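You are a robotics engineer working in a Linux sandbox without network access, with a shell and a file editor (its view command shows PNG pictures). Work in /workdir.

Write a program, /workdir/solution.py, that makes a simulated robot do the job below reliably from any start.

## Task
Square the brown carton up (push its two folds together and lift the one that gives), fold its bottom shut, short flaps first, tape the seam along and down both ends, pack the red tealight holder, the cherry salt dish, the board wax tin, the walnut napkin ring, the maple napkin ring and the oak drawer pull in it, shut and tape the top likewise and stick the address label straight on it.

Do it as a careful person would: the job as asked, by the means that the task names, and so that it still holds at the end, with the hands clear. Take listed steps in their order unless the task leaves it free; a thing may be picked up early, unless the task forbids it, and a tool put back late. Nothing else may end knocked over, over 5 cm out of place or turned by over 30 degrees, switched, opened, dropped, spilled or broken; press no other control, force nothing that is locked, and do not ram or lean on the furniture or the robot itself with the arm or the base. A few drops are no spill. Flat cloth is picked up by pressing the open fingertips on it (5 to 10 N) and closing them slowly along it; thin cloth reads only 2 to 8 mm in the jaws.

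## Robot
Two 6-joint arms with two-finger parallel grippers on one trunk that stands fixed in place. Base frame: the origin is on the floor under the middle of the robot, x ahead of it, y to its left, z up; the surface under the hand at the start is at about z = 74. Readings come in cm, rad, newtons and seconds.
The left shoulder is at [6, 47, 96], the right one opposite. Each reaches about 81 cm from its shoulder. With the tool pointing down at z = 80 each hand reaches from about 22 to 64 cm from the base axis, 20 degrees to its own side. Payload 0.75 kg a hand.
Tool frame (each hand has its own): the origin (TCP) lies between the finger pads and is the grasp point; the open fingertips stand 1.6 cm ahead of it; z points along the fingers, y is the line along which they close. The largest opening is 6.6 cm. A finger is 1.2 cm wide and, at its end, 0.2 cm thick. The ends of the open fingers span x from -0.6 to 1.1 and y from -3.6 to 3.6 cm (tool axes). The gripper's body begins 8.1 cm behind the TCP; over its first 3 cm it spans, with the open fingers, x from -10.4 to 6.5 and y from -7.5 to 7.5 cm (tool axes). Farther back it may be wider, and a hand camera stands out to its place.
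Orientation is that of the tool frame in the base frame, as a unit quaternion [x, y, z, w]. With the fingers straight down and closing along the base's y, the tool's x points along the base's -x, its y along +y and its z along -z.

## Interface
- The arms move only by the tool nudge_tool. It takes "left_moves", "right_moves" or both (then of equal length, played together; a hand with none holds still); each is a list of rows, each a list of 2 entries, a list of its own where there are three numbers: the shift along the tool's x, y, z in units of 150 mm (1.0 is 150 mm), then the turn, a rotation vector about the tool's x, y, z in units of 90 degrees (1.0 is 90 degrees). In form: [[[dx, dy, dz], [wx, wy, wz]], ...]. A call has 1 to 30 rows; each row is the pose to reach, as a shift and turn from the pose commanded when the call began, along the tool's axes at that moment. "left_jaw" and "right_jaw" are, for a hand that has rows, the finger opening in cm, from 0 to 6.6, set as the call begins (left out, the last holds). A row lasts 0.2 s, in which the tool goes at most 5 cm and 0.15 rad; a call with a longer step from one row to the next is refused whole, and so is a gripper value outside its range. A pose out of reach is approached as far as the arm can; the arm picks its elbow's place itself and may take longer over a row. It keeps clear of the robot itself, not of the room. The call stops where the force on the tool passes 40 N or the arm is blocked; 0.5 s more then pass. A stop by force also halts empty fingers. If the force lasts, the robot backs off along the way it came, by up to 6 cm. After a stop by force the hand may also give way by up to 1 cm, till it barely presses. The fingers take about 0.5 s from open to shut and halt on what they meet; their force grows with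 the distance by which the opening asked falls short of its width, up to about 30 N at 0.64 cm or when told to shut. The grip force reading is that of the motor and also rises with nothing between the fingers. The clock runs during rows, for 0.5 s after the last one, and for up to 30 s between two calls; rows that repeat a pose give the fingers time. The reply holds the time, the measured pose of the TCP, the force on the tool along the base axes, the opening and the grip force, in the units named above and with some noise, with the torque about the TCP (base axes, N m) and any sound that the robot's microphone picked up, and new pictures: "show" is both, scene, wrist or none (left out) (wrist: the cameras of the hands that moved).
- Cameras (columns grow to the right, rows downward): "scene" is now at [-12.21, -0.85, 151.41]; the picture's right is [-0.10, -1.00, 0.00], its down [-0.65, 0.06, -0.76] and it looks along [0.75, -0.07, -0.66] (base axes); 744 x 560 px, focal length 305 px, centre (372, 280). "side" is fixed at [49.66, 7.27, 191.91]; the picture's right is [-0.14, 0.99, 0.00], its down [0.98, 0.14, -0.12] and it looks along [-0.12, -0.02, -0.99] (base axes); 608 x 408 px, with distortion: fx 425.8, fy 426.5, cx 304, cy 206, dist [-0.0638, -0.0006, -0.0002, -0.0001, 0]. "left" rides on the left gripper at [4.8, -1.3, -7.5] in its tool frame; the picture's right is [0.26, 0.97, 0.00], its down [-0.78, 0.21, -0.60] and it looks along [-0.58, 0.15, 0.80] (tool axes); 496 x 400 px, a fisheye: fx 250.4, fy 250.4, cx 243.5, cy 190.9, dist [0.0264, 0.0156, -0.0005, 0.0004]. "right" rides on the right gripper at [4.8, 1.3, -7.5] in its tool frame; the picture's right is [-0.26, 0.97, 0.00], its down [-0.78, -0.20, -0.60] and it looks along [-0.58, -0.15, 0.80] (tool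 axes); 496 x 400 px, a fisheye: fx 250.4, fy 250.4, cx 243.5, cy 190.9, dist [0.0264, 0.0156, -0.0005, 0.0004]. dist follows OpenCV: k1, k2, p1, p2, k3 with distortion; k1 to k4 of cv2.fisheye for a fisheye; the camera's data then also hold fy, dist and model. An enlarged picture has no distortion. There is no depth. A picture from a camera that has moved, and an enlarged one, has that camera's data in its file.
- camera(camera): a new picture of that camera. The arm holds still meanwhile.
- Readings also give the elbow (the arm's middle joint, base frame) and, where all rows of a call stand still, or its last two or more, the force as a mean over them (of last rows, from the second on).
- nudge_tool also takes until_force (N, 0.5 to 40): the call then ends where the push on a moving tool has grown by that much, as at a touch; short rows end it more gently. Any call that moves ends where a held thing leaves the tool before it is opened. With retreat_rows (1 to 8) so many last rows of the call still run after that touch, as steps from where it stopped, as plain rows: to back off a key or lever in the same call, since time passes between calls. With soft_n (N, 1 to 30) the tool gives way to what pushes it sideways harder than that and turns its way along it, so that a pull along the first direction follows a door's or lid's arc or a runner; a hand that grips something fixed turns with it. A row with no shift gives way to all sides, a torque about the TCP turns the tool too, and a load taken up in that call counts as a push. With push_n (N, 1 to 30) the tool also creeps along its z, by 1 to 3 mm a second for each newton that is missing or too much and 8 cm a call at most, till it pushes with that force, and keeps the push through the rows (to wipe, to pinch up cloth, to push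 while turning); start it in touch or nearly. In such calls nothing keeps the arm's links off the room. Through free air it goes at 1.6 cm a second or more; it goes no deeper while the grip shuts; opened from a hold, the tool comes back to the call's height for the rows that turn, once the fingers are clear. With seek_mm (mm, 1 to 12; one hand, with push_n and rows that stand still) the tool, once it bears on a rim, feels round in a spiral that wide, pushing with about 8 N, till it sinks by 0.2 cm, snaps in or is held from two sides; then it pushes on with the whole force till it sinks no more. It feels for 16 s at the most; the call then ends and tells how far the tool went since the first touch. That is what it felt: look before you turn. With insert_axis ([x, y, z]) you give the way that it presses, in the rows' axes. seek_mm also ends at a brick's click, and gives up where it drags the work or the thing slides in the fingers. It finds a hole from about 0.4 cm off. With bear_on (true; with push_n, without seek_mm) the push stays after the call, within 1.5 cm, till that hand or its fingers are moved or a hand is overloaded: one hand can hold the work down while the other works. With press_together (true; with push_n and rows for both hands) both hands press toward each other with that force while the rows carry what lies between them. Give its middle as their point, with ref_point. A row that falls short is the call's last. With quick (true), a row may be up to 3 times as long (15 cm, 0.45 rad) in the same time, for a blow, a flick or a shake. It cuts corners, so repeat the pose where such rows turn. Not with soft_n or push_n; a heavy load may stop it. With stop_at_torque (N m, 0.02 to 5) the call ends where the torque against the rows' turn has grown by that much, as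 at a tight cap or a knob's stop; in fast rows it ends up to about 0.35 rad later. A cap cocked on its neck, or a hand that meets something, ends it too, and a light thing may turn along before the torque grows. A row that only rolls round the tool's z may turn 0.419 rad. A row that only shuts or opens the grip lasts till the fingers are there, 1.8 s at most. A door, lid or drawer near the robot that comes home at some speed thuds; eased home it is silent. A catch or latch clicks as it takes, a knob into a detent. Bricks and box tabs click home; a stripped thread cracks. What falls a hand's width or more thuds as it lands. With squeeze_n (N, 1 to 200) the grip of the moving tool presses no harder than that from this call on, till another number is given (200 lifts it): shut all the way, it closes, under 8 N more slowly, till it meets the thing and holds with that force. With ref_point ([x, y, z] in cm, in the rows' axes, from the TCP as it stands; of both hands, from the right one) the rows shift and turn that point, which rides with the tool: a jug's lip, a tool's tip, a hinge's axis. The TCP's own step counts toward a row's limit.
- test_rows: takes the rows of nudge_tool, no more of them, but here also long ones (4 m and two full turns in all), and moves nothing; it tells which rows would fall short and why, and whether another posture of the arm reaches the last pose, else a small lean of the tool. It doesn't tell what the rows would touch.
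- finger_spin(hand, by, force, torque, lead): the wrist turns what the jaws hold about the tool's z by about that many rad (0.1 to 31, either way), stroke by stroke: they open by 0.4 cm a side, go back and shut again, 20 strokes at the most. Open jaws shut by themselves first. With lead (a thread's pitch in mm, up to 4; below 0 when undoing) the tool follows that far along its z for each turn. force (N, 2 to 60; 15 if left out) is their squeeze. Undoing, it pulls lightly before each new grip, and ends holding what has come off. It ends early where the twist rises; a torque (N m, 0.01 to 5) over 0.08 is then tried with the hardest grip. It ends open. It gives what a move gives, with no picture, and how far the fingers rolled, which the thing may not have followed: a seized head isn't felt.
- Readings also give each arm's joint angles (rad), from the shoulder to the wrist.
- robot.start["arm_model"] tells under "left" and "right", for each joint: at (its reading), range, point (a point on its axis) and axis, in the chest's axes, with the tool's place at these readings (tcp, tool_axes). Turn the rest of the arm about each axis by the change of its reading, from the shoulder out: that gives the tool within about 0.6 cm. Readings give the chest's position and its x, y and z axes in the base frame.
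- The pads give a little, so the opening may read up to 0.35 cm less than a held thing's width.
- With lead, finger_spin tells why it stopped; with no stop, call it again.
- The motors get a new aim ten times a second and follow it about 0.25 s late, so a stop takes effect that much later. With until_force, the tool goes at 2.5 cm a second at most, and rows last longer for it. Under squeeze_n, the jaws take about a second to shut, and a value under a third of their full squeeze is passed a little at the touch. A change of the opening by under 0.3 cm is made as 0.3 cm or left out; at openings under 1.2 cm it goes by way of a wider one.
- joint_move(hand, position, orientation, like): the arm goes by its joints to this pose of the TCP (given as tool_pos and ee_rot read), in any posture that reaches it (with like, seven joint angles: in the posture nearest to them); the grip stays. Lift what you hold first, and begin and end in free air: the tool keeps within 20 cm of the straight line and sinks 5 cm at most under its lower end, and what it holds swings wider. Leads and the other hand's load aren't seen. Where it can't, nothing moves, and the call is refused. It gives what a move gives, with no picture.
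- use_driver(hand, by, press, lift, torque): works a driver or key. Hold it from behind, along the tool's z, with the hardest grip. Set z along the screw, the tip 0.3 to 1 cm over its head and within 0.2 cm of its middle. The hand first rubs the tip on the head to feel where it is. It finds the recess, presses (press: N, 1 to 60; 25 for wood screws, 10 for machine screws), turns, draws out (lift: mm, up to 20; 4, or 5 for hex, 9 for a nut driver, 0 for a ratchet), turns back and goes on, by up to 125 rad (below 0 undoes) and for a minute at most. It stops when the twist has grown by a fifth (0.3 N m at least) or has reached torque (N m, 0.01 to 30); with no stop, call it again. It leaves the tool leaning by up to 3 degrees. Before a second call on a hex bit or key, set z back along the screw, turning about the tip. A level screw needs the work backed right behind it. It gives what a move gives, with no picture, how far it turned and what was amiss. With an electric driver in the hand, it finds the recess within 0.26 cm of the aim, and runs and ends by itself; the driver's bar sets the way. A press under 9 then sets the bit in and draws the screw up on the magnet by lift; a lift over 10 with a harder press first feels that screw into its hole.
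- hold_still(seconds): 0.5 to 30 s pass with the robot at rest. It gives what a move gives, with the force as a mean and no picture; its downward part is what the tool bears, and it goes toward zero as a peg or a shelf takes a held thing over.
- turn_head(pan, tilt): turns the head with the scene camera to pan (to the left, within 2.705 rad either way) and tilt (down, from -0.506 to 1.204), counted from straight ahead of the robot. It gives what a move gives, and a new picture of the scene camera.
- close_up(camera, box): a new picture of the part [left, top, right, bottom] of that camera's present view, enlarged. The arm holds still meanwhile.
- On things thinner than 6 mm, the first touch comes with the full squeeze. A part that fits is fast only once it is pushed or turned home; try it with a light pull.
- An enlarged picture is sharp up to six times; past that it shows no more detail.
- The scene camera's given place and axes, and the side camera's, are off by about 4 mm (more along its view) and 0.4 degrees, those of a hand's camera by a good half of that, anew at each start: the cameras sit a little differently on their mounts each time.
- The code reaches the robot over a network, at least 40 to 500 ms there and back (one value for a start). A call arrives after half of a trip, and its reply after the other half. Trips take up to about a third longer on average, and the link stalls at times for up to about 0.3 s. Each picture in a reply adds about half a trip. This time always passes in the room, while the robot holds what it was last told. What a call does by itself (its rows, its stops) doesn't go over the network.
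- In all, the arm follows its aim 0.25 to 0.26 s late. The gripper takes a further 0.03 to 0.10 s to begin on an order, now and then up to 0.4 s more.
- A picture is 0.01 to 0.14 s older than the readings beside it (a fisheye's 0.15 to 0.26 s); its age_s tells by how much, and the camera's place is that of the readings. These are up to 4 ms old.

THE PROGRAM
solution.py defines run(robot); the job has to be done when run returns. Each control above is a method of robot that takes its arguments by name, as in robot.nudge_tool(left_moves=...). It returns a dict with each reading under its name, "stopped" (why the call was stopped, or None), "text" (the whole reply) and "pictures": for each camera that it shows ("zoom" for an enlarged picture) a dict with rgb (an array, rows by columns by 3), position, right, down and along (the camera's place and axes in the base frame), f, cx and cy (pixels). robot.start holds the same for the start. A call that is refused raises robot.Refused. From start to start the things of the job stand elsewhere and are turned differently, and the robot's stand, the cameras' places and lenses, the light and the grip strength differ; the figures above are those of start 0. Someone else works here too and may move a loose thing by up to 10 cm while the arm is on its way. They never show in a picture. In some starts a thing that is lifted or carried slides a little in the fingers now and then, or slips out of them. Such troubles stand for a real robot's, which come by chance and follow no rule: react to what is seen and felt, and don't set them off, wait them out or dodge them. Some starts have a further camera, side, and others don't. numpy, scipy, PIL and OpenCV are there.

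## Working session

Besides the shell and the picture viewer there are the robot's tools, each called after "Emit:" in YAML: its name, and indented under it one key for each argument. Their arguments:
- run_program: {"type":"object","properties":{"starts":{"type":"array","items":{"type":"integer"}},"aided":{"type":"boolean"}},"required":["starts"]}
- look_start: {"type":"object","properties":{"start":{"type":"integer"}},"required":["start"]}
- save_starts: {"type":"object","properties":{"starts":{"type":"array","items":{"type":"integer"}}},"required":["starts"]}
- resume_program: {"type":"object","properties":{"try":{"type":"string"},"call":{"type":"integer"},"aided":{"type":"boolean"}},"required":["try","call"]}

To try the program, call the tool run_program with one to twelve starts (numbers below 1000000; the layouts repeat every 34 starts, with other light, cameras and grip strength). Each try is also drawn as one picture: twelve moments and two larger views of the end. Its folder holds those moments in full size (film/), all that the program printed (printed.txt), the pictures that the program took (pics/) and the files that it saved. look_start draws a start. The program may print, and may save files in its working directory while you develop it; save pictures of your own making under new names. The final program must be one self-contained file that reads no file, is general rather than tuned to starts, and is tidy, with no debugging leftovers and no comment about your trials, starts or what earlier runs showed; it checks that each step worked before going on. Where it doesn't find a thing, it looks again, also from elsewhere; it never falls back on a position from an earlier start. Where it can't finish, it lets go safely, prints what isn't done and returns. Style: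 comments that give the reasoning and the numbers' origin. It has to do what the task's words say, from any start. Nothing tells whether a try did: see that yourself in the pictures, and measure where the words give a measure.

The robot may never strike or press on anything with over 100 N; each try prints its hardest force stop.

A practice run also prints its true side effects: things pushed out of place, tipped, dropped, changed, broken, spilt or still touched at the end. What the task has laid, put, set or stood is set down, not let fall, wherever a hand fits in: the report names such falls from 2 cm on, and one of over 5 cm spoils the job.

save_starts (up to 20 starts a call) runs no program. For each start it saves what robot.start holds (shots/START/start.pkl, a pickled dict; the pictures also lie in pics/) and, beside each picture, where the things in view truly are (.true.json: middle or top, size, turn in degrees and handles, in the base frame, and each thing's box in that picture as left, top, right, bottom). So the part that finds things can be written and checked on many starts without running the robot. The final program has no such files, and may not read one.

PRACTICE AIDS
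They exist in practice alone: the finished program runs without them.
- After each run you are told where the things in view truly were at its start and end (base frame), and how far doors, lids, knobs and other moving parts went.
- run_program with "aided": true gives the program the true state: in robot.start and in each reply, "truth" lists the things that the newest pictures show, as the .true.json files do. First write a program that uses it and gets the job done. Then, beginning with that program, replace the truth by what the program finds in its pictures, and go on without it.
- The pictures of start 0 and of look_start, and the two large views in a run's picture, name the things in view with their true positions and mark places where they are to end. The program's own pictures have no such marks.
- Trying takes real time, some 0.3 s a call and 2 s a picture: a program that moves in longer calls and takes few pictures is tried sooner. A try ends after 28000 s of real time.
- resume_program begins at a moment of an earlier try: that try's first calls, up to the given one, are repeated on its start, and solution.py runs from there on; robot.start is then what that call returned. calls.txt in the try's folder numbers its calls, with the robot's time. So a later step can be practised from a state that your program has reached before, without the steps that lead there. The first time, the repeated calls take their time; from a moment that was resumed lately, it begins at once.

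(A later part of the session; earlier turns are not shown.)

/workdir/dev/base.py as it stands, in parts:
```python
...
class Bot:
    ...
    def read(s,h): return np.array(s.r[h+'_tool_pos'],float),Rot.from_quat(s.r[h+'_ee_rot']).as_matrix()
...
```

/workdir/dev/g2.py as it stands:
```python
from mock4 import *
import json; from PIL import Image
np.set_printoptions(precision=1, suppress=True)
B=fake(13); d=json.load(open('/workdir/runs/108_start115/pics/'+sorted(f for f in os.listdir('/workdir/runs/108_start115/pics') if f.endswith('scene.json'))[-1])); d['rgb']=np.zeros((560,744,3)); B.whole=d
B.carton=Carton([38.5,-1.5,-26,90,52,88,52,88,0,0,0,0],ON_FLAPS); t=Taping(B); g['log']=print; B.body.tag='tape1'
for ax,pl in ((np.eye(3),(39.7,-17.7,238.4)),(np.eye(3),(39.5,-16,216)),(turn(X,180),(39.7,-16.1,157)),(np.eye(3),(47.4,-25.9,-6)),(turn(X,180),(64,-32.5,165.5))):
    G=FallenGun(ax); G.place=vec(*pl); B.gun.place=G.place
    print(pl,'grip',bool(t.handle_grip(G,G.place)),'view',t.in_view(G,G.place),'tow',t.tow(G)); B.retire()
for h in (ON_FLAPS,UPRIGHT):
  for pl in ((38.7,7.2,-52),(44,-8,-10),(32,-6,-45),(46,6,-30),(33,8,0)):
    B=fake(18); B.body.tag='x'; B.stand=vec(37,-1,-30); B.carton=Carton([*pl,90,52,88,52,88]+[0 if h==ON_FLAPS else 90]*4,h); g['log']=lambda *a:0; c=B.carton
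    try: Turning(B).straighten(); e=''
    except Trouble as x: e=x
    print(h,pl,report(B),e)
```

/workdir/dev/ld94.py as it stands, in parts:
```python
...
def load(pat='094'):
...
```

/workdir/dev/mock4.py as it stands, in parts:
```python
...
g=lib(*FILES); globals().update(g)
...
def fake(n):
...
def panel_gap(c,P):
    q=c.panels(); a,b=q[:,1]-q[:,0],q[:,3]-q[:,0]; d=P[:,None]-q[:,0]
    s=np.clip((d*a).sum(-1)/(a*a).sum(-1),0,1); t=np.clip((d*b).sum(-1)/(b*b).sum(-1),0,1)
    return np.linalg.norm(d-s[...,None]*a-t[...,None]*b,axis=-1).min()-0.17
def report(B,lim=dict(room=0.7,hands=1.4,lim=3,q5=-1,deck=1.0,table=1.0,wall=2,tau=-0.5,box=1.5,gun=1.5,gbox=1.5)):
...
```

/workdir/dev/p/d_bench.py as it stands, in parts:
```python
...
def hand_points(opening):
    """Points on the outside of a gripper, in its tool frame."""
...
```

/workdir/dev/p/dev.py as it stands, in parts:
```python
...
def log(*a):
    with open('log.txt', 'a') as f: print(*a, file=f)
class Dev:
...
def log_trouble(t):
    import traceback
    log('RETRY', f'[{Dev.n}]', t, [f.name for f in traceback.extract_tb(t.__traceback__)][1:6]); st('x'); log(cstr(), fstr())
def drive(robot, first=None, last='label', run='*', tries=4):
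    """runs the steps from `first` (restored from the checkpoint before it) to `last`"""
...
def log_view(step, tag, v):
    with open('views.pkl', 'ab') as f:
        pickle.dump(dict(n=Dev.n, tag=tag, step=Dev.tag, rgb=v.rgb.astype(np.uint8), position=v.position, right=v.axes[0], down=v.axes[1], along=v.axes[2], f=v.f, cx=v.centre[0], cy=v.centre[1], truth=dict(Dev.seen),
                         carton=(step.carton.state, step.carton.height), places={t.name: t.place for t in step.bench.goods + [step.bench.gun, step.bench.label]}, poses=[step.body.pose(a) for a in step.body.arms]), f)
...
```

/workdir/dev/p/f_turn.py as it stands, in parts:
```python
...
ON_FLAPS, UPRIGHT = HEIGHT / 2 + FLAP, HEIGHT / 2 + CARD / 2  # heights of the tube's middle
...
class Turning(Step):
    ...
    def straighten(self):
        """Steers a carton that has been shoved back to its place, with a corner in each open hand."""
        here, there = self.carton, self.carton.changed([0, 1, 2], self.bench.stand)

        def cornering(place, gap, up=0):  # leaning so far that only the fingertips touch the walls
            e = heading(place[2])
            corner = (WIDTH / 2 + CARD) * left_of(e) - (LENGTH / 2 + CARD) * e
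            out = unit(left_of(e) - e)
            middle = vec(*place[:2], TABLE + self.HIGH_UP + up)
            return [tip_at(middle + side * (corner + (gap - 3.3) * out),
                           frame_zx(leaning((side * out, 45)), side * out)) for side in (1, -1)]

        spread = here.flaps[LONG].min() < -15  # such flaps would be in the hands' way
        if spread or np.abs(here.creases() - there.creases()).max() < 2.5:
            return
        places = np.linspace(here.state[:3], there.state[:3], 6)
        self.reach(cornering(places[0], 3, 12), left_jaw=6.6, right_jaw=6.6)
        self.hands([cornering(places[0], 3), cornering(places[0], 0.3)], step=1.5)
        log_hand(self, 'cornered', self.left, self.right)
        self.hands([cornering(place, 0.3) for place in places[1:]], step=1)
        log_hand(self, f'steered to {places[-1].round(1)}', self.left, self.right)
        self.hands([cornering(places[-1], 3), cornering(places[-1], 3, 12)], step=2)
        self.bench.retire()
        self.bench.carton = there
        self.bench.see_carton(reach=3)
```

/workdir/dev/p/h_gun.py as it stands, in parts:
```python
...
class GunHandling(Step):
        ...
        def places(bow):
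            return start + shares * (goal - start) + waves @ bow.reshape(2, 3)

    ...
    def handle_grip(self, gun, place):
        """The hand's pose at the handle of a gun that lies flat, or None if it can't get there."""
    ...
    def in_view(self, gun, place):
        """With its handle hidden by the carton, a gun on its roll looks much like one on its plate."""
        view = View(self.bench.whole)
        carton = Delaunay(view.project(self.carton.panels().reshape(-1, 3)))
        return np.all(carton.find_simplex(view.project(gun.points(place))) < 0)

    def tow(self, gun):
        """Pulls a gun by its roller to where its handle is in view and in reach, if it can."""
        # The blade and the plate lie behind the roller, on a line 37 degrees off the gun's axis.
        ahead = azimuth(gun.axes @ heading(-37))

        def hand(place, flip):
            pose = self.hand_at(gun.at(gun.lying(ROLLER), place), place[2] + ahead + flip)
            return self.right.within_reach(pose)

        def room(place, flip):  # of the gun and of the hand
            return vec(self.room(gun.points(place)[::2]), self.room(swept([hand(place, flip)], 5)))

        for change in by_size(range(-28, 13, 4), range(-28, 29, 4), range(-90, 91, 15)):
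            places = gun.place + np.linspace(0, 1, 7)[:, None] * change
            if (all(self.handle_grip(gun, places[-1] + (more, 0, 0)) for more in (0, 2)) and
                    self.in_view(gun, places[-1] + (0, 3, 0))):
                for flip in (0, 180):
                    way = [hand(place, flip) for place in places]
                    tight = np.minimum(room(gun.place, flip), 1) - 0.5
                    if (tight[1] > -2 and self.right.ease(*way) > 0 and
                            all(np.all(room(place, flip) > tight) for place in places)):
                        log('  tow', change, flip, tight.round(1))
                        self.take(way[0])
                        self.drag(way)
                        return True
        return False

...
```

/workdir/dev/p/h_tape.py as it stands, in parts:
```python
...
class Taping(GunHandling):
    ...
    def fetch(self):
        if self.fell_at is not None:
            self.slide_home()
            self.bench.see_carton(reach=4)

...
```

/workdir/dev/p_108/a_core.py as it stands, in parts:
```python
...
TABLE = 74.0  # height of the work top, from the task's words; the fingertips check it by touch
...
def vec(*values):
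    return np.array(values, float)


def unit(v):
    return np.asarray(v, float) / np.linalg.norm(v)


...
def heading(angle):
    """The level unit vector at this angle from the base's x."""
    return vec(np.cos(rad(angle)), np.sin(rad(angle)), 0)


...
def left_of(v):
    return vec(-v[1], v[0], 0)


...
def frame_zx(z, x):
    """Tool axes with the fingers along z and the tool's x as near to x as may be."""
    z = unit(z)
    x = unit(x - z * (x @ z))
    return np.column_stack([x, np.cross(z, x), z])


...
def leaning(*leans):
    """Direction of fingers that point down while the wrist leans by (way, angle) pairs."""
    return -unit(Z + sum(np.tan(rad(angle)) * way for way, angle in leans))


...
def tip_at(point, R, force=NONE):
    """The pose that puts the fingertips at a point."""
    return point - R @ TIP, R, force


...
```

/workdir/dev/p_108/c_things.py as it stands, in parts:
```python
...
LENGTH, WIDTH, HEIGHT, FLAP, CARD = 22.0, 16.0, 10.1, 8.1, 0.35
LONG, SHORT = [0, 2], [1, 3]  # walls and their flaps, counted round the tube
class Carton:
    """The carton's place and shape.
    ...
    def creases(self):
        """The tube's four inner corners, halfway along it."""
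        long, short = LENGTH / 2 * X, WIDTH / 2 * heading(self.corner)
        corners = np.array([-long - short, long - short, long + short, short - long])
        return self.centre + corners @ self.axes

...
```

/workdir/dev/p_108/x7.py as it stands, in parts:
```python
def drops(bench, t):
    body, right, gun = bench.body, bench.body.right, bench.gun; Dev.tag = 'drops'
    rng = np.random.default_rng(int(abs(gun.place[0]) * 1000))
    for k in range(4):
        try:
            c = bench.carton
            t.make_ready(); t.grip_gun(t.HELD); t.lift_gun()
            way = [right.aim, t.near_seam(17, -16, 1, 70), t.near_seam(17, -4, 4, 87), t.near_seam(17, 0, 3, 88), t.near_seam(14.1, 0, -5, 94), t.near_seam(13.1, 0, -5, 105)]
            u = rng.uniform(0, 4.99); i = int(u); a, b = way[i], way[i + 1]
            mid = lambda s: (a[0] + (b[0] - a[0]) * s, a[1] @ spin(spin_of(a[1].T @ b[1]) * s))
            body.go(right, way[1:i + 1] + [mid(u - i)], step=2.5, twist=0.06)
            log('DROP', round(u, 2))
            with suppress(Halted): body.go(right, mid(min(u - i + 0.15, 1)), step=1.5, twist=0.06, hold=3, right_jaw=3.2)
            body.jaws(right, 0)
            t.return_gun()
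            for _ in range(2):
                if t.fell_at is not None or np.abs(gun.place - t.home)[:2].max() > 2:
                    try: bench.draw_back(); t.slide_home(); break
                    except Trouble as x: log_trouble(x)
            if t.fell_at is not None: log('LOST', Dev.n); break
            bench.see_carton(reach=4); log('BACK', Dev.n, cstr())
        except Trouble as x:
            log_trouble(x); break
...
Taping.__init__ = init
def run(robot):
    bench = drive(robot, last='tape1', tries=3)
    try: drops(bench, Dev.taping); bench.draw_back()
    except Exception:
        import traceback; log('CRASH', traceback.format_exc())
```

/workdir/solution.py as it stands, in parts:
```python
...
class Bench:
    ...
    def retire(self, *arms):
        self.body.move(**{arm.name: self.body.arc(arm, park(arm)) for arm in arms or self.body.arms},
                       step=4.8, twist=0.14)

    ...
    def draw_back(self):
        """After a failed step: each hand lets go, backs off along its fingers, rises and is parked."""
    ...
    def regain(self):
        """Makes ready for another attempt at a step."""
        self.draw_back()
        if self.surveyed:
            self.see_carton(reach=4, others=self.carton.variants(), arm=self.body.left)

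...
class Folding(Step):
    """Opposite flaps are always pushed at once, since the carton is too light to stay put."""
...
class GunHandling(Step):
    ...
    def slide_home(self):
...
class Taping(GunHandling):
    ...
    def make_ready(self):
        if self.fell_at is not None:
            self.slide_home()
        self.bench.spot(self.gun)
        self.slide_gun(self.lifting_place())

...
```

```bash
cd /workdir/dev; python3 - <<'E'
f='p/h_gun.py'; s=open(f).read()
a='''            if (all(self.handle_grip(gun, places[-1] + (more, 0, 0)) for more in (0, 2)) and
                    self.in_view(gun, places[-1] + (0, 3, 0))):
'''
b='''            if all(self.handle_grip(gun, place) and self.in_view(gun, place)
                   for place in (places[-1], places[-1] + (2, 2, 0))):  # it may lag behind the hand
'''
assert a in s; open(f,'w').write(s.replace(a,b))
s=open('g2.py').read(); s=s.replace("(np.eye(3),(47.4,-25.9,-6)),","(np.eye(3),(60,-15,130)),(np.eye(3),(62,-25,130)),"); open('g2.py','w').write(s)
E
OMP_NUM_THREADS=1 python3 g2.py; OMP_NUM_THREADS=1 python3 mock4.py > /tmp/mock.txt 2>&1; wc -l /tmp/mock.txt; grep -c '!' /tmp/mock.txt; tail -2 /tmp/mock.txt | cut -c1-300
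```

```text
  tow [  0 -16 -15] 0 [-0.2  0.5]
(39.7, -17.7, 238.4) grip False view False tow True
  tow [  4  -8 -30] 0 [-0.4  0.5]
(39.5, -16, 216) grip False view False tow True
  tow [ 0 -8  0] 0 [-0.6  0.3]
(39.7, -16.1, 157) grip True view False tow True
(60, -15, 130) grip False view False tow False
  tow [-4 -8  0] 0 [0.5 0.5]
(62, -25, 130) grip False view False tow True
  tow [-12   0   0] 0 [0.1 0. ]
(64, -32.5, 165.5) grip False view True tow True
13.149999999999999 (38.7, 7.2, -52) x.retire box=-0.0 
13.149999999999999 (44, -8, -10)  the left wrist would flip near [35.  2. 84.]
13.149999999999999 (32, -6, -45) x.retire box=0.7 
13.149999999999999 (46, 6, -30)  
13.149999999999999 (33, 8, 0) x.straighten lim=1.6 deck=1.0 the left wrist would flip near [27. 13. 84.]
5.225 (38.7, 7.2, -52)  
5.225 (44, -8, -10)  the left wrist would flip near [35.  2. 84.]
5.225 (32, -6, -45)  
5.225 (46, 6, -30)  
5.225 (33, 8, 0) x.straighten lim=1.6 deck=1.0 the left wrist would flip near [27. 13. 84.]
34 /tmp/mock.txt
0
32 [36, -2, -34, 38, -1, -22, 36, 0, -30] gun[[4, 0, 0]] lab[-15.0, 30.0] over.quarter_t room=0.4
33 [36, -2, -34, 38, -1, -22, 36, 0, -30] gun[[0, 0, 0]] lab[-15.0, 30.0] 
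```

```bash
cd /workdir/dev; python3 - <<'E'
f='p/f_turn.py'; s=open(f).read()
a=s[s.index("        def cornering"):s.index("        places = np.linspace(here.state")]
b='''        # The hands lean so far that only their tips touch the walls, and push low enough not to tip it.
        def cornering(place, gap, up=0):
            e = heading(place[2])
            corner = (WIDTH / 2 + CARD) * left_of(e) - (LENGTH / 2 + CARD) * e
            out = unit(left_of(e) - e)
            middle = vec(*place[:2], min(here.top[2] - 2.5, TABLE + 12) + up)
            return [tip_at(middle + side * (corner + (gap - 3.3) * out),
                           frame_zx(leaning((side * out, 30)), side * out)) for side in (1, -1)]

        unfolded = here.flaps[LONG].min() < 25  # such flaps would be in the hands' way
        if unfolded or np.abs(here.creases() - there.creases()).max() < 2.5:
            return
'''
open(f,'w').write(s.replace(a,b))
E
cat > g3.py <<'E'
from mock4 import *
g['log']=lambda *a:0
for h in (ON_FLAPS,UPRIGHT):
  bad=[]; worst=99
  for pl in itertools.product((30,37,45),(-9,0,9),(-55,-30,-5)):
    B=fake(18); B.body.tag='x'; B.stand=vec(37,-1,-30); B.carton=Carton([*pl,90,52,88,52,88]+[0 if h==ON_FLAPS else 90]*4,h); c=B.carton
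    try: Turning(B).straighten(); e=''
    except Trouble as x: e=str(x)[:20]
    r=report(B)
    if e or r: bad.append((pl,r,e))
    # approach clearance
    for tag,row,*_ in B.body.rec:
        if np.linalg.norm(row[B.body.left][0][0][2]-1.39-min(c.top[2]-2.5,86))<0.05: break
        for (p,R,F),*_ in row.values(): worst=min(worst,panel_gap(c,p+hand_points(6.6)@R.T))
  print(h,round(worst,2),*bad,sep='\n')
E
OMP_NUM_THREADS=1 python3 g3.py
```

```text
13.149999999999999
1.24
((30, -9, -30), 'x.retire box=1.1', '')
((30, 9, -55), 'x.retire box=0.8', '')
((30, 9, -30), 'x.retire box=1.3', '')
((37, -9, -55), 'x.retire box=0.9', '')
((37, -9, -30), 'x.retire box=1.0', '')
((37, 9, -55), 'x.retire box=0.6', '')
((37, 9, -30), 'x.retire box=1.2', '')
((45, -9, -55), 'x.retire box=0.9', '')
5.225
1.41
((30, -9, -5), 'x.straighten deck=-1.5', '')
((30, 0, -5), 'x.straighten deck=-1.5', '')
((30, 9, -5), 'x.straighten deck=-1.5', '')
((45, 9, -5), 'x.straighten lim=2.4', '')
```

```bash
cd /workdir/dev/p; sed -i 's/cornering(places\[0\], 3, 12)/cornering(places[0], 3, 16)/; s/cornering(places\[-1\], 3, 12)/cornering(places[-1], 3, 16)/' f_turn.py
python3 - <<'E'
import json
keys=[json.load(open(f'/workdir/runs/{r}/pics/000_scene.json'))['position'] for r in ['105_start100']+[f'108_start{n}' for n in (114,115,120,121,123)]]
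s=open('x7.py').read()
s=s[:s.index('def run(robot):')]
s=s.replace("            c = bench.carton\n            t.make_ready()","            t.fetch(); Turning(bench).straighten(); t.make_ready()").replace("bench.draw_back(); t.slide_home(); break","bench.regain(); t.slide_home(); break")
s+=f'''KEYS = {keys}
def shove(bench, by):
    home = np.array(bench.stand); tu = Turning(bench)
    try:
        bench.retire(); bench.stand = home + by; tu.straighten(); bench.stand = home; tu.straighten()
    except Trouble as x: log_trouble(x); bench.stand = home; bench.regain()
def run(robot):
    if np.abs(np.array(KEYS) - robot.start['pictures']['scene']['position']).sum(axis=1).min() < 0.05:
        drive(robot); return
    hold = Folding.hold_shut
    def held(self):
        if not hasattr(Dev, 'shoved'): Dev.shoved = 1; shove(self.bench, vec(2, -2, -14))
        hold(self)
    Folding.hold_shut = held
    bench = drive(robot, last='tape1', tries=3)
    try: shove(bench, vec(4, 1, 10)); drops(bench, Dev.taping); bench.draw_back()
    except Exception:
        import traceback; log('CRASH', traceback.format_exc())
'''
open('x13.py','w').write(s); print(keys)
E
./mk [a-k]_*.py dev.py x13.py; cd /workdir; python3 -c "import ast;ast.parse(open('solution.py').read())"
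```

```text
[[-12.87, 0.54, 150.22], [-13.46, -1.69, 149.64], [-12.28, -0.17, 151.19], [-14.28, -1.61, 148.74], [-12.77, -0.85, 150.41], [-13.3, -2.25, 150.06]]
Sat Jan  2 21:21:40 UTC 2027
```

Emit:
run_program:
  starts: [100,114,115,120,121,123,2,7,9,20,27,32]
  aided: true

```text
start 100: the program ran to its end; ended at 1011 s after 450 calls; force stops 0; side effects: none; picture: runs/109_start100/film.png
truly, at the start (base frame, cm): red tealight holder middle [55.2, 43.6, 76.9], turned -84.0 degrees; brown carton inside top [41.8, 13.0, 82.3], turned -99.0 degrees; cherry salt dish middle [38.7, 33.2, 76.7], turned -84.0 degrees; board wax tin middle [56.0, 34.9, 76.3], turned -84.0 degrees; walnut napkin ring middle [37.9, 41.9, 76.7], turned -84.0 degrees; maple napkin ring middle [47.4, 34.0, 76.7], turned -84.0 degrees; oak drawer pull middle [46.5, 42.8, 76.9], turned -84.0 degrees; address label middle [47.8, -43.0, 81.5], turned -89.0 degrees; brown carton back bottom flap middle [34.6, -2.0, 75.1], turned to 0.0 degrees (shut 90.0, open 0.0); brown carton back wall middle [43.6, -3.5, 75.1], turned to 178.0 degrees (shut 90.0, open 0.0); brown carton front bottom flap middle [37.2, 13.7, 74.2], turned to 0.0 degrees (shut 90.0, open 0.0); brown carton left bottom flap middle [38.0, 16.6, 74.8], turned to 0.0 degrees (shut 90.0, open 0.0); order board middle [47.0, 38.4, 74.6], turned -84.0 degrees; brown carton left wall middle [46.7, 15.2, 74.8], turned to 2.0 degrees (shut 90.0, open 0.0); brown carton back top flap middle [52.6, -5.0, 75.1], turned to 0.0 degrees (shut 90.0, open 0.0); brown carton front top flap middle [55.2, 10.8, 74.2], turned to 0.0 degrees (shut 90.0, open 0.0)
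truly, at the end (base frame, cm): brown carton middle [31.8, -8.6, 79.2], turned 150.0 degrees; red tealight holder middle [37.4, 3.0, 76.2], turned -114.0 degrees; brown carton inside top [35.9, -1.5, 74.8], turned 150.0 degrees; cherry salt dish middle [34.9, -5.8, 76.0], turned -64.0 degrees; board wax tin middle [31.3, 5.2, 75.9], turned -64.0 degrees; walnut napkin ring middle [45.2, -2.9, 76.2], turned -75.0 degrees; maple napkin ring middle [41.7, -8.8, 76.2], turned -67.0 degrees; oak drawer pull middle [26.6, 0.1, 76.5], turned -83.0 degrees; address label middle [33.8, -4.9, 84.5], turned 61.0 degrees; order board middle [46.9, 38.4, 74.6], turned -84.0 degrees; label feeder middle [51.1, -42.9, 77.7], turned -89.0 degrees; red tape gun middle [49.1, -23.7, 76.9], turned -1.0 degrees; brown carton front top flap middle [33.9, -5.1, 84.3], turned to 90.3 degrees (shut 90.0, open 0.0)
truly, parts that move: brown carton back bottom flap turns from 90 (shut) to 0 (open) degrees: 0 at the start, -5.4 to 90.6 on the way, 90 at the end; brown carton back wall turns from 90 (shut) to 0 (open) degrees: 178 at the start, 45 to 178 on the way, 90 at the end; brown carton front bottom flap turns from 90 (shut) to 0 (open) degrees: 0 at the start, -2.6 to 90.6 on the way, 90 at the end; brown carton left bottom flap turns from 90 (shut) to 0 (open) degrees: 0 at the start, 0 to 151.1 on the way, 89.7 at the end; brown carton left wall turns from 90 (shut) to 0 (open) degrees: 2 at the start, 2 to 135 on the way, 90 at the end; brown carton back top flap turns from 90 (shut) to 0 (open) degrees: 0 at the start, -86.2 to 90.3 on the way, 90.2 at the end; brown carton front top flap turns from 90 (shut) to 0 (open) degrees: 0 at the start, -85.9 to 90.3 on the way, 90.3 at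 the end; brown carton left top flap turns from 90 (shut) to 0 (open) degrees: 0 at the start, 0 to 140.7 on the way, 90 at the end
The carton is packed, taped and labelled.

start 114: the program ran to its end; ended at 1142 s after 488 calls; force stops 0; side effects: none; picture: runs/109_start114/film.png
truly, at the start (base frame, cm): brown carton middle [47.0, -4.0, 74.2], turned -90.0 degrees; red tealight holder middle [63.2, 30.5, 76.9], turned -114.0 degrees; brown carton inside top [42.5, -4.0, 82.3], turned -90.0 degrees; cherry salt dish middle [43.8, 29.4, 76.7], turned -114.0 degrees; board wax tin middle [59.7, 22.4, 76.3], turned -114.0 degrees; walnut napkin ring middle [47.3, 37.4, 76.7], turned -114.0 degrees; maple napkin ring middle [51.7, 25.9, 76.7], turned -114.0 degrees; oak drawer pull middle [55.2, 34.0, 76.9], turned -114.0 degrees; address label middle [54.7, -56.0, 81.5], turned -90.0 degrees; brown carton front bottom flap middle [37.9, -4.0, 74.2], turned to 0.0 degrees (shut 90.0, open 0.0); brown carton left bottom flap middle [38.3, -1.0, 74.8], turned to 0.0 degrees (shut 90.0, open 0.0); brown carton back bottom flap middle [37.9, -20.0, 75.1], turned to 0.0 degrees (shut 90.0, open 0.0); brown carton left wall middle [47.0, -1.0, 74.8], turned to 2.0 degrees (shut 90.0, open 0.0); brown carton back wall middle [47.0, -20.0, 75.1], turned to 178.0 degrees (shut 90.0, open 0.0); brown carton left top flap middle [55.7, -1.0, 74.8], turned to 0.0 degrees (shut 90.0, open 0.0); brown carton front top flap middle [56.1, -4.0, 74.2], turned to 0.0 degrees (shut 90.0, open 0.0)
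truly, at the end (base frame, cm): brown carton middle [32.0, -8.3, 79.2], turned 148.0 degrees; red tealight holder middle [38.4, 3.4, 76.2], turned -122.0 degrees; brown carton inside top [36.3, -1.4, 74.8], turned 148.0 degrees; cherry salt dish middle [35.4, -4.7, 76.0], turned -120.0 degrees; board wax tin middle [32.0, 5.3, 75.9], turned -16.0 degrees; walnut napkin ring middle [45.6, -3.0, 76.2], turned -108.0 degrees; maple napkin ring middle [42.0, -8.8, 76.2], turned -137.0 degrees; oak drawer pull middle [26.9, 0.5, 76.5], turned -77.0 degrees; address label middle [33.6, -4.6, 84.5], turned 60.0 degrees; red tape gun middle [47.9, -41.8, 76.9], turned 0.0 degrees; order board middle [53.5, 29.9, 74.6], turned -114.0 degrees; label feeder middle [58.0, -56.0, 77.7], turned -90.0 degrees; brown carton front top flap middle [34.1, -4.9, 84.3], turned to 90.2 degrees (shut 90.0, open 0.0)
truly, parts that move: brown carton front bottom flap turns from 90 (shut) to 0 (open) degrees: 0 at the start, -7.3 to 90.8 on the way, 90 at the end; brown carton left bottom flap turns from 90 (shut) to 0 (open) degrees: 0 at the start, 0 to 153.1 on the way, 89.7 at the end; brown carton back bottom flap turns from 90 (shut) to 0 (open) degrees: 0 at the start, -6.8 to 90.8 on the way, 90 at the end; brown carton left wall turns from 90 (shut) to 0 (open) degrees: 2 at the start, 2 to 135 on the way, 90 at the end; brown carton back wall turns from 90 (shut) to 0 (open) degrees: 178 at the start, 45 to 178 on the way, 90 at the end; brown carton left top flap turns from 90 (shut) to 0 (open) degrees: 0 at the start, 0 to 141.3 on the way, 90 at the end; brown carton front top flap turns from 90 (shut) to 0 (open) degrees: 0 at the start, -86.9 to 90.4 on the way, 90.2 at the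 end; brown carton back top flap turns from 90 (shut) to 0 (open) degrees: 0 at the start, -87 to 90.4 on the way, 90.2 at the end
Trouble with shutting and taping its bottom: the tape gun doesn't sit right in the fingers.
The carton is packed, taped and labelled.

start 115: the program ran to its end; ended at 1289 s after 485 calls; force stops 0; side effects: none; picture: runs/109_start115/film.png
truly, at the start (base frame, cm): brown carton middle [36.6, 7.7, 74.2], turned -88.0 degrees; red tealight holder middle [53.0, 33.0, 76.9], turned -141.0 degrees; brown carton inside top [32.2, 7.5, 82.3], turned -88.0 degrees; cherry salt dish middle [35.2, 41.0, 76.7], turned -141.0 degrees; board wax tin middle [46.1, 27.5, 76.3], turned -141.0 degrees; walnut napkin ring middle [42.1, 46.5, 76.7], turned -141.0 degrees; maple napkin ring middle [40.7, 34.2, 76.7], turned -141.0 degrees; oak drawer pull middle [47.5, 39.8, 76.9], turned -141.0 degrees; address label middle [48.2, -51.4, 81.5], turned -61.0 degrees; brown carton back wall middle [37.2, -8.3, 75.1], turned to 178.0 degrees (shut 90.0, open 0.0); brown carton back bottom flap middle [28.1, -8.6, 75.1], turned to 0.0 degrees (shut 90.0, open 0.0); brown carton left wall middle [36.5, 10.7, 74.8], turned to 2.0 degrees (shut 90.0, open 0.0); brown carton front bottom flap middle [27.5, 7.4, 74.2], turned to 0.0 degrees (shut 90.0, open 0.0); brown carton back top flap middle [46.3, -8.0, 75.1], turned to 0.0 degrees (shut 90.0, open 0.0); brown carton left bottom flap middle [27.8, 10.4, 74.8], turned to 0.0 degrees (shut 90.0, open 0.0); brown carton front top flap middle [45.7, 8.0, 74.2], turned to 0.0 degrees (shut 90.0, open 0.0)
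truly, at the end (base frame, cm): brown carton middle [32.0, -8.2, 79.2], turned 149.0 degrees; red tealight holder middle [37.2, 2.4, 76.2], turned -118.0 degrees; brown carton inside top [36.2, -1.2, 74.8], turned 149.0 degrees; cherry salt dish middle [35.1, -5.9, 76.1], turned -125.0 degrees; board wax tin middle [31.7, 5.3, 75.9], turned -142.0 degrees; walnut napkin ring middle [45.3, -2.5, 76.2], turned -136.0 degrees; maple napkin ring middle [41.9, -8.3, 76.2], turned -120.0 degrees; oak drawer pull middle [26.6, 0.3, 76.5], turned -144.0 degrees; address label middle [34.1, -4.4, 84.5], turned 60.0 degrees; order board middle [44.1, 37.0, 74.6], turned -141.0 degrees; label feeder middle [51.1, -49.8, 77.7], turned -61.0 degrees; red tape gun middle [43.5, -26.7, 76.9], turned -6.0 degrees
truly, parts that move: brown carton back wall turns from 90 (shut) to 0 (open) degrees: 178 at the start, 45 to 178 on the way, 90.9 at the end; brown carton back bottom flap turns from 90 (shut) to 0 (open) degrees: 0 at the start, -5.9 to 90.5 on the way, 90 at the end; brown carton left wall turns from 90 (shut) to 0 (open) degrees: 2 at the start, 2 to 135 on the way, 89.1 at the end; brown carton front bottom flap turns from 90 (shut) to 0 (open) degrees: 0 at the start, -4.8 to 90.4 on the way, 90 at the end; brown carton back top flap turns from 90 (shut) to 0 (open) degrees: 0 at the start, -86.8 to 90.3 on the way, 90.2 at the end; brown carton left bottom flap turns from 90 (shut) to 0 (open) degrees: 0 at the start, 0 to 149 on the way, 89.7 at the end; brown carton front top flap turns from 90 (shut) to 0 (open) degrees: 0 at the start, -86.4 to 90.3 on the way, 90.3 at the end; brown carton left top flap turns from 90 (shut) to 0 (open) degrees: 0 at the start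, 0 to 140.5 on the way, 90 at the end
Trouble with shutting and taping its bottom: the tape gun doesn't sit right in the fingers.
The carton is packed, taped and labelled.

start 120: the program ran to its end; ended at 1121 s after 449 calls; force stops 0; side effects: none; picture: runs/109_start120/film.png
truly, at the start (base frame, cm): brown carton middle [42.0, 1.0, 74.2], turned -90.0 degrees; red tealight holder middle [64.2, 33.6, 76.9], turned -91.0 degrees; brown carton inside top [37.5, 1.0, 82.3], turned -90.0 degrees; cherry salt dish middle [46.6, 25.0, 76.7], turned -91.0 degrees; board wax tin middle [64.0, 24.8, 76.3], turned -91.0 degrees; walnut napkin ring middle [46.8, 33.8, 76.7], turned -91.0 degrees; maple napkin ring middle [55.3, 24.9, 76.7], turned -91.0 degrees; oak drawer pull middle [55.5, 33.7, 76.9], turned -91.0 degrees; address label middle [49.7, -51.0, 81.5], turned -90.0 degrees; brown carton back bottom flap middle [32.9, -15.0, 75.1], turned to 0.0 degrees (shut 90.0, open 0.0); brown carton back wall middle [42.0, -15.0, 75.1], turned to 178.0 degrees (shut 90.0, open 0.0); brown carton front bottom flap middle [32.9, 1.0, 74.2], turned to 0.0 degrees (shut 90.0, open 0.0); brown carton left bottom flap middle [33.3, 4.0, 74.8], turned to 0.0 degrees (shut 90.0, open 0.0); brown carton left wall middle [42.0, 4.0, 74.8], turned to 2.0 degrees (shut 90.0, open 0.0); order board middle [55.4, 29.3, 74.6], turned -91.0 degrees; brown carton back top flap middle [51.1, -15.0, 75.1], turned to 0.0 degrees (shut 90.0, open 0.0)
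truly, at the end (base frame, cm): brown carton middle [31.7, -8.1, 79.2], turned 149.0 degrees; red tealight holder middle [38.2, 3.6, 76.2], turned -118.0 degrees; brown carton inside top [35.9, -1.1, 74.8], turned 149.0 degrees; cherry salt dish middle [35.2, -4.5, 76.0], turned -100.0 degrees; board wax tin middle [31.2, 5.7, 75.9], turned 38.0 degrees; walnut napkin ring middle [45.1, -2.6, 76.2], turned -78.0 degrees; maple napkin ring middle [41.7, -8.4, 76.2], turned -106.0 degrees; oak drawer pull middle [26.6, 0.7, 76.5], turned -43.0 degrees; address label middle [33.8, -4.3, 84.5], turned 58.0 degrees; red tape gun middle [42.9, -36.8, 76.9], turned 1.0 degrees; label feeder middle [53.0, -51.0, 77.7], turned -90.0 degrees; order board middle [55.4, 29.3, 74.6], turned -91.0 degrees
truly, parts that move: brown carton back bottom flap turns from 90 (shut) to 0 (open) degrees: 0 at the start, -6.7 to 90.6 on the way, 90 at the end; brown carton back wall turns from 90 (shut) to 0 (open) degrees: 178 at the start, 45 to 178 on the way, 90.2 at the end; brown carton front bottom flap turns from 90 (shut) to 0 (open) degrees: 0 at the start, -4.3 to 90.5 on the way, 90 at the end; brown carton left bottom flap turns from 90 (shut) to 0 (open) degrees: 0 at the start, 0 to 152.6 on the way, 89.7 at the end; brown carton left wall turns from 90 (shut) to 0 (open) degrees: 2 at the start, 2 to 135 on the way, 89.8 at the end; brown carton back top flap turns from 90 (shut) to 0 (open) degrees: 0 at the start, -85.4 to 90.3 on the way, 90.2 at the end; brown carton left top flap turns from 90 (shut) to 0 (open) degrees: 0 at the start, 0 to 141.1 on the way, 90 at the end; brown carton front top flap turns from 90 (shut) to 0 (open) degrees: 0 at the start, -86.3 to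 90.3 on the way, 90.2 at the end
The carton is packed, taped and labelled.

start 121: the program ran to its end; ended at 954 s after 442 calls; force stops 0; side effects: none; picture: runs/109_start121/film.png
truly, at the start (base frame, cm): brown carton middle [46.8, 0.1, 74.2], turned -106.0 degrees; red tealight holder middle [59.8, 25.3, 76.9], turned -178.0 degrees; brown carton inside top [42.6, 1.4, 82.3], turned -106.0 degrees; cherry salt dish middle [50.4, 42.4, 76.7], turned -178.0 degrees; board wax tin middle [51.0, 25.0, 76.3], turned -178.0 degrees; walnut napkin ring middle [59.2, 42.7, 76.7], turned -178.0 degrees; maple napkin ring middle [50.7, 33.7, 76.7], turned -178.0 degrees; oak drawer pull middle [59.5, 34.0, 76.9], turned -178.0 degrees; address label middle [48.2, -55.5, 81.5], turned -80.0 degrees; brown carton front bottom flap middle [38.1, 2.7, 74.2], turned to 0.0 degrees (shut 90.0, open 0.0); brown carton left bottom flap middle [39.3, 5.5, 74.8], turned to 0.0 degrees (shut 90.0, open 0.0); brown carton back bottom flap middle [33.5, -12.6, 75.1], turned to 0.0 degrees (shut 90.0, open 0.0); brown carton left wall middle [47.7, 3.0, 74.8], turned to 2.0 degrees (shut 90.0, open 0.0); brown carton back wall middle [42.3, -15.2, 75.1], turned to 178.0 degrees (shut 90.0, open 0.0); brown carton left top flap middle [56.1, 0.5, 74.8], turned to 0.0 degrees (shut 90.0, open 0.0); brown carton front top flap middle [55.6, -2.4, 74.2], turned to 0.0 degrees (shut 90.0, open 0.0)
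truly, at the end (base frame, cm): brown carton middle [31.2, -7.9, 79.2], turned 146.0 degrees; red tealight holder middle [37.8, 3.2, 76.2], turned 149.0 degrees; brown carton inside top [35.8, -1.2, 74.8], turned 146.0 degrees; cherry salt dish middle [34.3, -5.9, 76.0], turned 177.0 degrees; board wax tin middle [31.9, 5.9, 75.9], turned -131.0 degrees; walnut napkin ring middle [44.9, -3.3, 76.2], turned 175.0 degrees; maple napkin ring middle [41.1, -8.9, 76.2], turned -163.0 degrees; oak drawer pull middle [26.6, 1.2, 76.5], turned -118.0 degrees; address label middle [33.4, -4.7, 84.5], turned 58.0 degrees; red tape gun middle [49.8, -38.2, 76.9], turned -5.0 degrees; label feeder middle [51.4, -55.0, 77.7], turned -80.0 degrees; order board middle [55.1, 33.8, 74.6], turned -178.0 degrees; brown carton front top flap middle [33.5, -4.6, 84.3], turned to 90.3 degrees (shut 90.0, open 0.0)
truly, parts that move: brown carton front bottom flap turns from 90 (shut) to 0 (open) degrees: 0 at the start, -4.6 to 90.6 on the way, 90 at the end; brown carton left bottom flap turns from 90 (shut) to 0 (open) degrees: 0 at the start, 0 to 153.1 on the way, 89.7 at the end; brown carton back bottom flap turns from 90 (shut) to 0 (open) degrees: 0 at the start, -5.9 to 90.6 on the way, 90 at the end; brown carton left wall turns from 90 (shut) to 0 (open) degrees: 2 at the start, 2 to 135 on the way, 90.5 at the end; brown carton back wall turns from 90 (shut) to 0 (open) degrees: 178 at the start, 45 to 178 on the way, 89.5 at the end; brown carton left top flap turns from 90 (shut) to 0 (open) degrees: 0 at the start, 0 to 140.5 on the way, 90 at the end; brown carton front top flap turns from 90 (shut) to 0 (open) degrees: 0 at the start, -85.7 to 90.3 on the way, 90.3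 at the end; brown carton right bottom flap turns from 90 (shut) to 0 (open) degrees: -0 at the start, -0 to 154.9 on the way, 89.7 at the end
Trouble with turning it over: a hand fell short of its way.
The carton is packed, taped and labelled.

start 123: the program ran to its end; ended at 959 s after 440 calls; force stops 0; side effects: none; picture: runs/109_start123/film.png
truly, at the start (base frame, cm): brown carton middle [38.0, -4.9, 74.2], turned -64.0 degrees; red tealight holder middle [66.1, 24.7, 76.9], turned -108.0 degrees; brown carton inside top [34.0, -6.9, 82.3], turned -64.0 degrees; cherry salt dish middle [46.8, 21.7, 76.7], turned -108.0 degrees; board wax tin middle [63.4, 16.3, 76.3], turned -108.0 degrees; walnut napkin ring middle [49.6, 30.1, 76.7], turned -108.0 degrees; maple napkin ring middle [55.1, 19.0, 76.7], turned -108.0 degrees; oak drawer pull middle [57.8, 27.4, 76.9], turned -108.0 degrees; address label middle [43.1, -56.5, 81.5], turned -94.0 degrees; order board middle [56.5, 23.2, 74.6], turned -108.0 degrees; brown carton left bottom flap middle [28.8, -6.1, 74.8], turned to 0.0 degrees (shut 90.0, open 0.0); brown carton front bottom flap middle [29.8, -9.0, 74.2], turned to 0.0 degrees (shut 90.0, open 0.0); brown carton left top flap middle [44.5, 1.7, 74.8], turned to 0.0 degrees (shut 90.0, open 0.0); brown carton left wall middle [36.6, -2.2, 74.8], turned to 2.0 degrees (shut 90.0, open 0.0); brown carton front top flap middle [46.2, -0.9, 74.2], turned to 0.0 degrees (shut 90.0, open 0.0); brown carton back bottom flap middle [36.9, -23.3, 75.1], turned to 0.0 degrees (shut 90.0, open 0.0)
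truly, at the end (base frame, cm): brown carton middle [31.4, -8.4, 79.2], turned 151.0 degrees; red tealight holder middle [36.8, 3.3, 76.3], turned -116.0 degrees; brown carton inside top [35.4, -1.3, 74.8], turned 151.0 degrees; cherry salt dish middle [34.6, -5.5, 76.0], turned -106.0 degrees; board wax tin middle [30.6, 5.2, 75.9], turned 42.0 degrees; walnut napkin ring middle [44.7, -2.5, 76.2], turned -97.0 degrees; maple napkin ring middle [41.3, -8.5, 76.2], turned -114.0 degrees; oak drawer pull middle [26.0, 0.2, 76.5], turned -24.0 degrees; address label middle [33.0, -4.4, 84.5], turned 62.0 degrees; red tape gun middle [42.0, -38.7, 76.9], turned 1.0 degrees; label feeder middle [46.4, -56.7, 77.7], turned -94.0 degrees
truly, parts that move: brown carton left bottom flap turns from 90 (shut) to 0 (open) degrees: 0 at the start, 0 to 150.8 on the way, 89.7 at the end; brown carton front bottom flap turns from 90 (shut) to 0 (open) degrees: 0 at the start, -5.2 to 90.6 on the way, 90 at the end; brown carton left top flap turns from 90 (shut) to 0 (open) degrees: 0 at the start, 0 to 140.6 on the way, 90 at the end; brown carton left wall turns from 90 (shut) to 0 (open) degrees: 2 at the start, 2 to 135 on the way, 90 at the end; brown carton front top flap turns from 90 (shut) to 0 (open) degrees: 0 at the start, -85.8 to 90.3 on the way, 90.2 at the end; brown carton back bottom flap turns from 90 (shut) to 0 (open) degrees: 0 at the start, -5.1 to 90.6 on the way, 90 at the end; brown carton back wall turns from 90 (shut) to 0 (open) degrees: 178 at the start, 45 to 178 on the way, 90 at the end; brown carton back top flap turns from 90 (shut) to 0 (open) degrees: 0 at the start, -86.4 to 90.3 on the way, 90.2 at the end
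The carton is packed, taped and labelled.

start 2: the program ran to its end; ended at 752 s after 291 calls; force stops 0; side effects: none; picture: runs/109_start2/film.png
truly, at the start (base frame, cm): brown carton middle [47.5, 6.7, 74.2], turned -99.0 degrees; red tealight holder middle [54.6, 38.9, 76.9], turned -88.0 degrees; brown carton inside top [43.1, 7.4, 82.3], turned -99.0 degrees; cherry salt dish middle [37.6, 29.3, 76.7], turned -88.0 degrees; board wax tin middle [55.0, 30.1, 76.3], turned -88.0 degrees; walnut napkin ring middle [37.2, 38.1, 76.7], turned -88.0 degrees; maple napkin ring middle [46.3, 29.7, 76.7], turned -88.0 degrees; oak drawer pull middle [45.9, 38.5, 76.9], turned -88.0 degrees; address label middle [56.0, -47.8, 81.5], turned -126.0 degrees; brown carton back bottom flap middle [36.1, -7.7, 75.1], turned to 0.0 degrees (shut 90.0, open 0.0); brown carton back wall middle [45.1, -9.1, 75.1], turned to 178.0 degrees (shut 90.0, open 0.0); order board middle [46.1, 34.1, 74.6], turned -88.0 degrees; brown carton front bottom flap middle [38.4, 8.1, 74.2], turned to 0.0 degrees (shut 90.0, open 0.0); brown carton left bottom flap middle [39.3, 11.0, 74.8], turned to 0.0 degrees (shut 90.0, open 0.0); brown carton back top flap middle [54.1, -10.5, 75.1], turned to 0.0 degrees (shut 90.0, open 0.0); brown carton left wall middle [47.9, 9.7, 74.8], turned to 2.0 degrees (shut 90.0, open 0.0)
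truly, at the end (base frame, cm): brown carton middle [32.0, -8.3, 87.1], turned -29.0 degrees; red tealight holder middle [54.6, 38.9, 76.9], turned -88.0 degrees; brown carton inside top [36.0, -1.2, 91.6], turned -29.0 degrees; cherry salt dish middle [37.6, 29.3, 76.7], turned -88.0 degrees; board wax tin middle [55.0, 30.1, 76.3], turned -88.0 degrees; walnut napkin ring middle [37.2, 38.1, 76.7], turned -88.0 degrees; maple napkin ring middle [46.3, 29.7, 76.7], turned -88.0 degrees; oak drawer pull middle [45.9, 38.5, 76.9], turned -88.0 degrees; address label middle [56.0, -47.8, 81.5], turned -126.0 degrees; order board middle [46.1, 34.1, 74.6], turned -88.0 degrees; brown carton front bottom flap middle [34.0, -4.8, 92.2], turned to 90.2 degrees (shut 90.0, open 0.0); label feeder middle [58.6, -49.7, 77.7], turned -126.0 degrees; brown carton left wall middle [26.6, 4.1, 87.1], turned to 87.6 degrees (shut 90.0, open 0.0); brown carton left bottom flap middle [30.0, 2.0, 91.8], turned to 90.5 degrees (shut 90.0, open 0.0); brown carton front top flap middle [32.1, -8.3, 78.0], turned to 0.6 degrees (shut 90.0, open 0.0); brown carton right bottom flap middle [42.6, -4.7, 91.4], turned to 95.3 degrees (shut 90.0, open 0.0)
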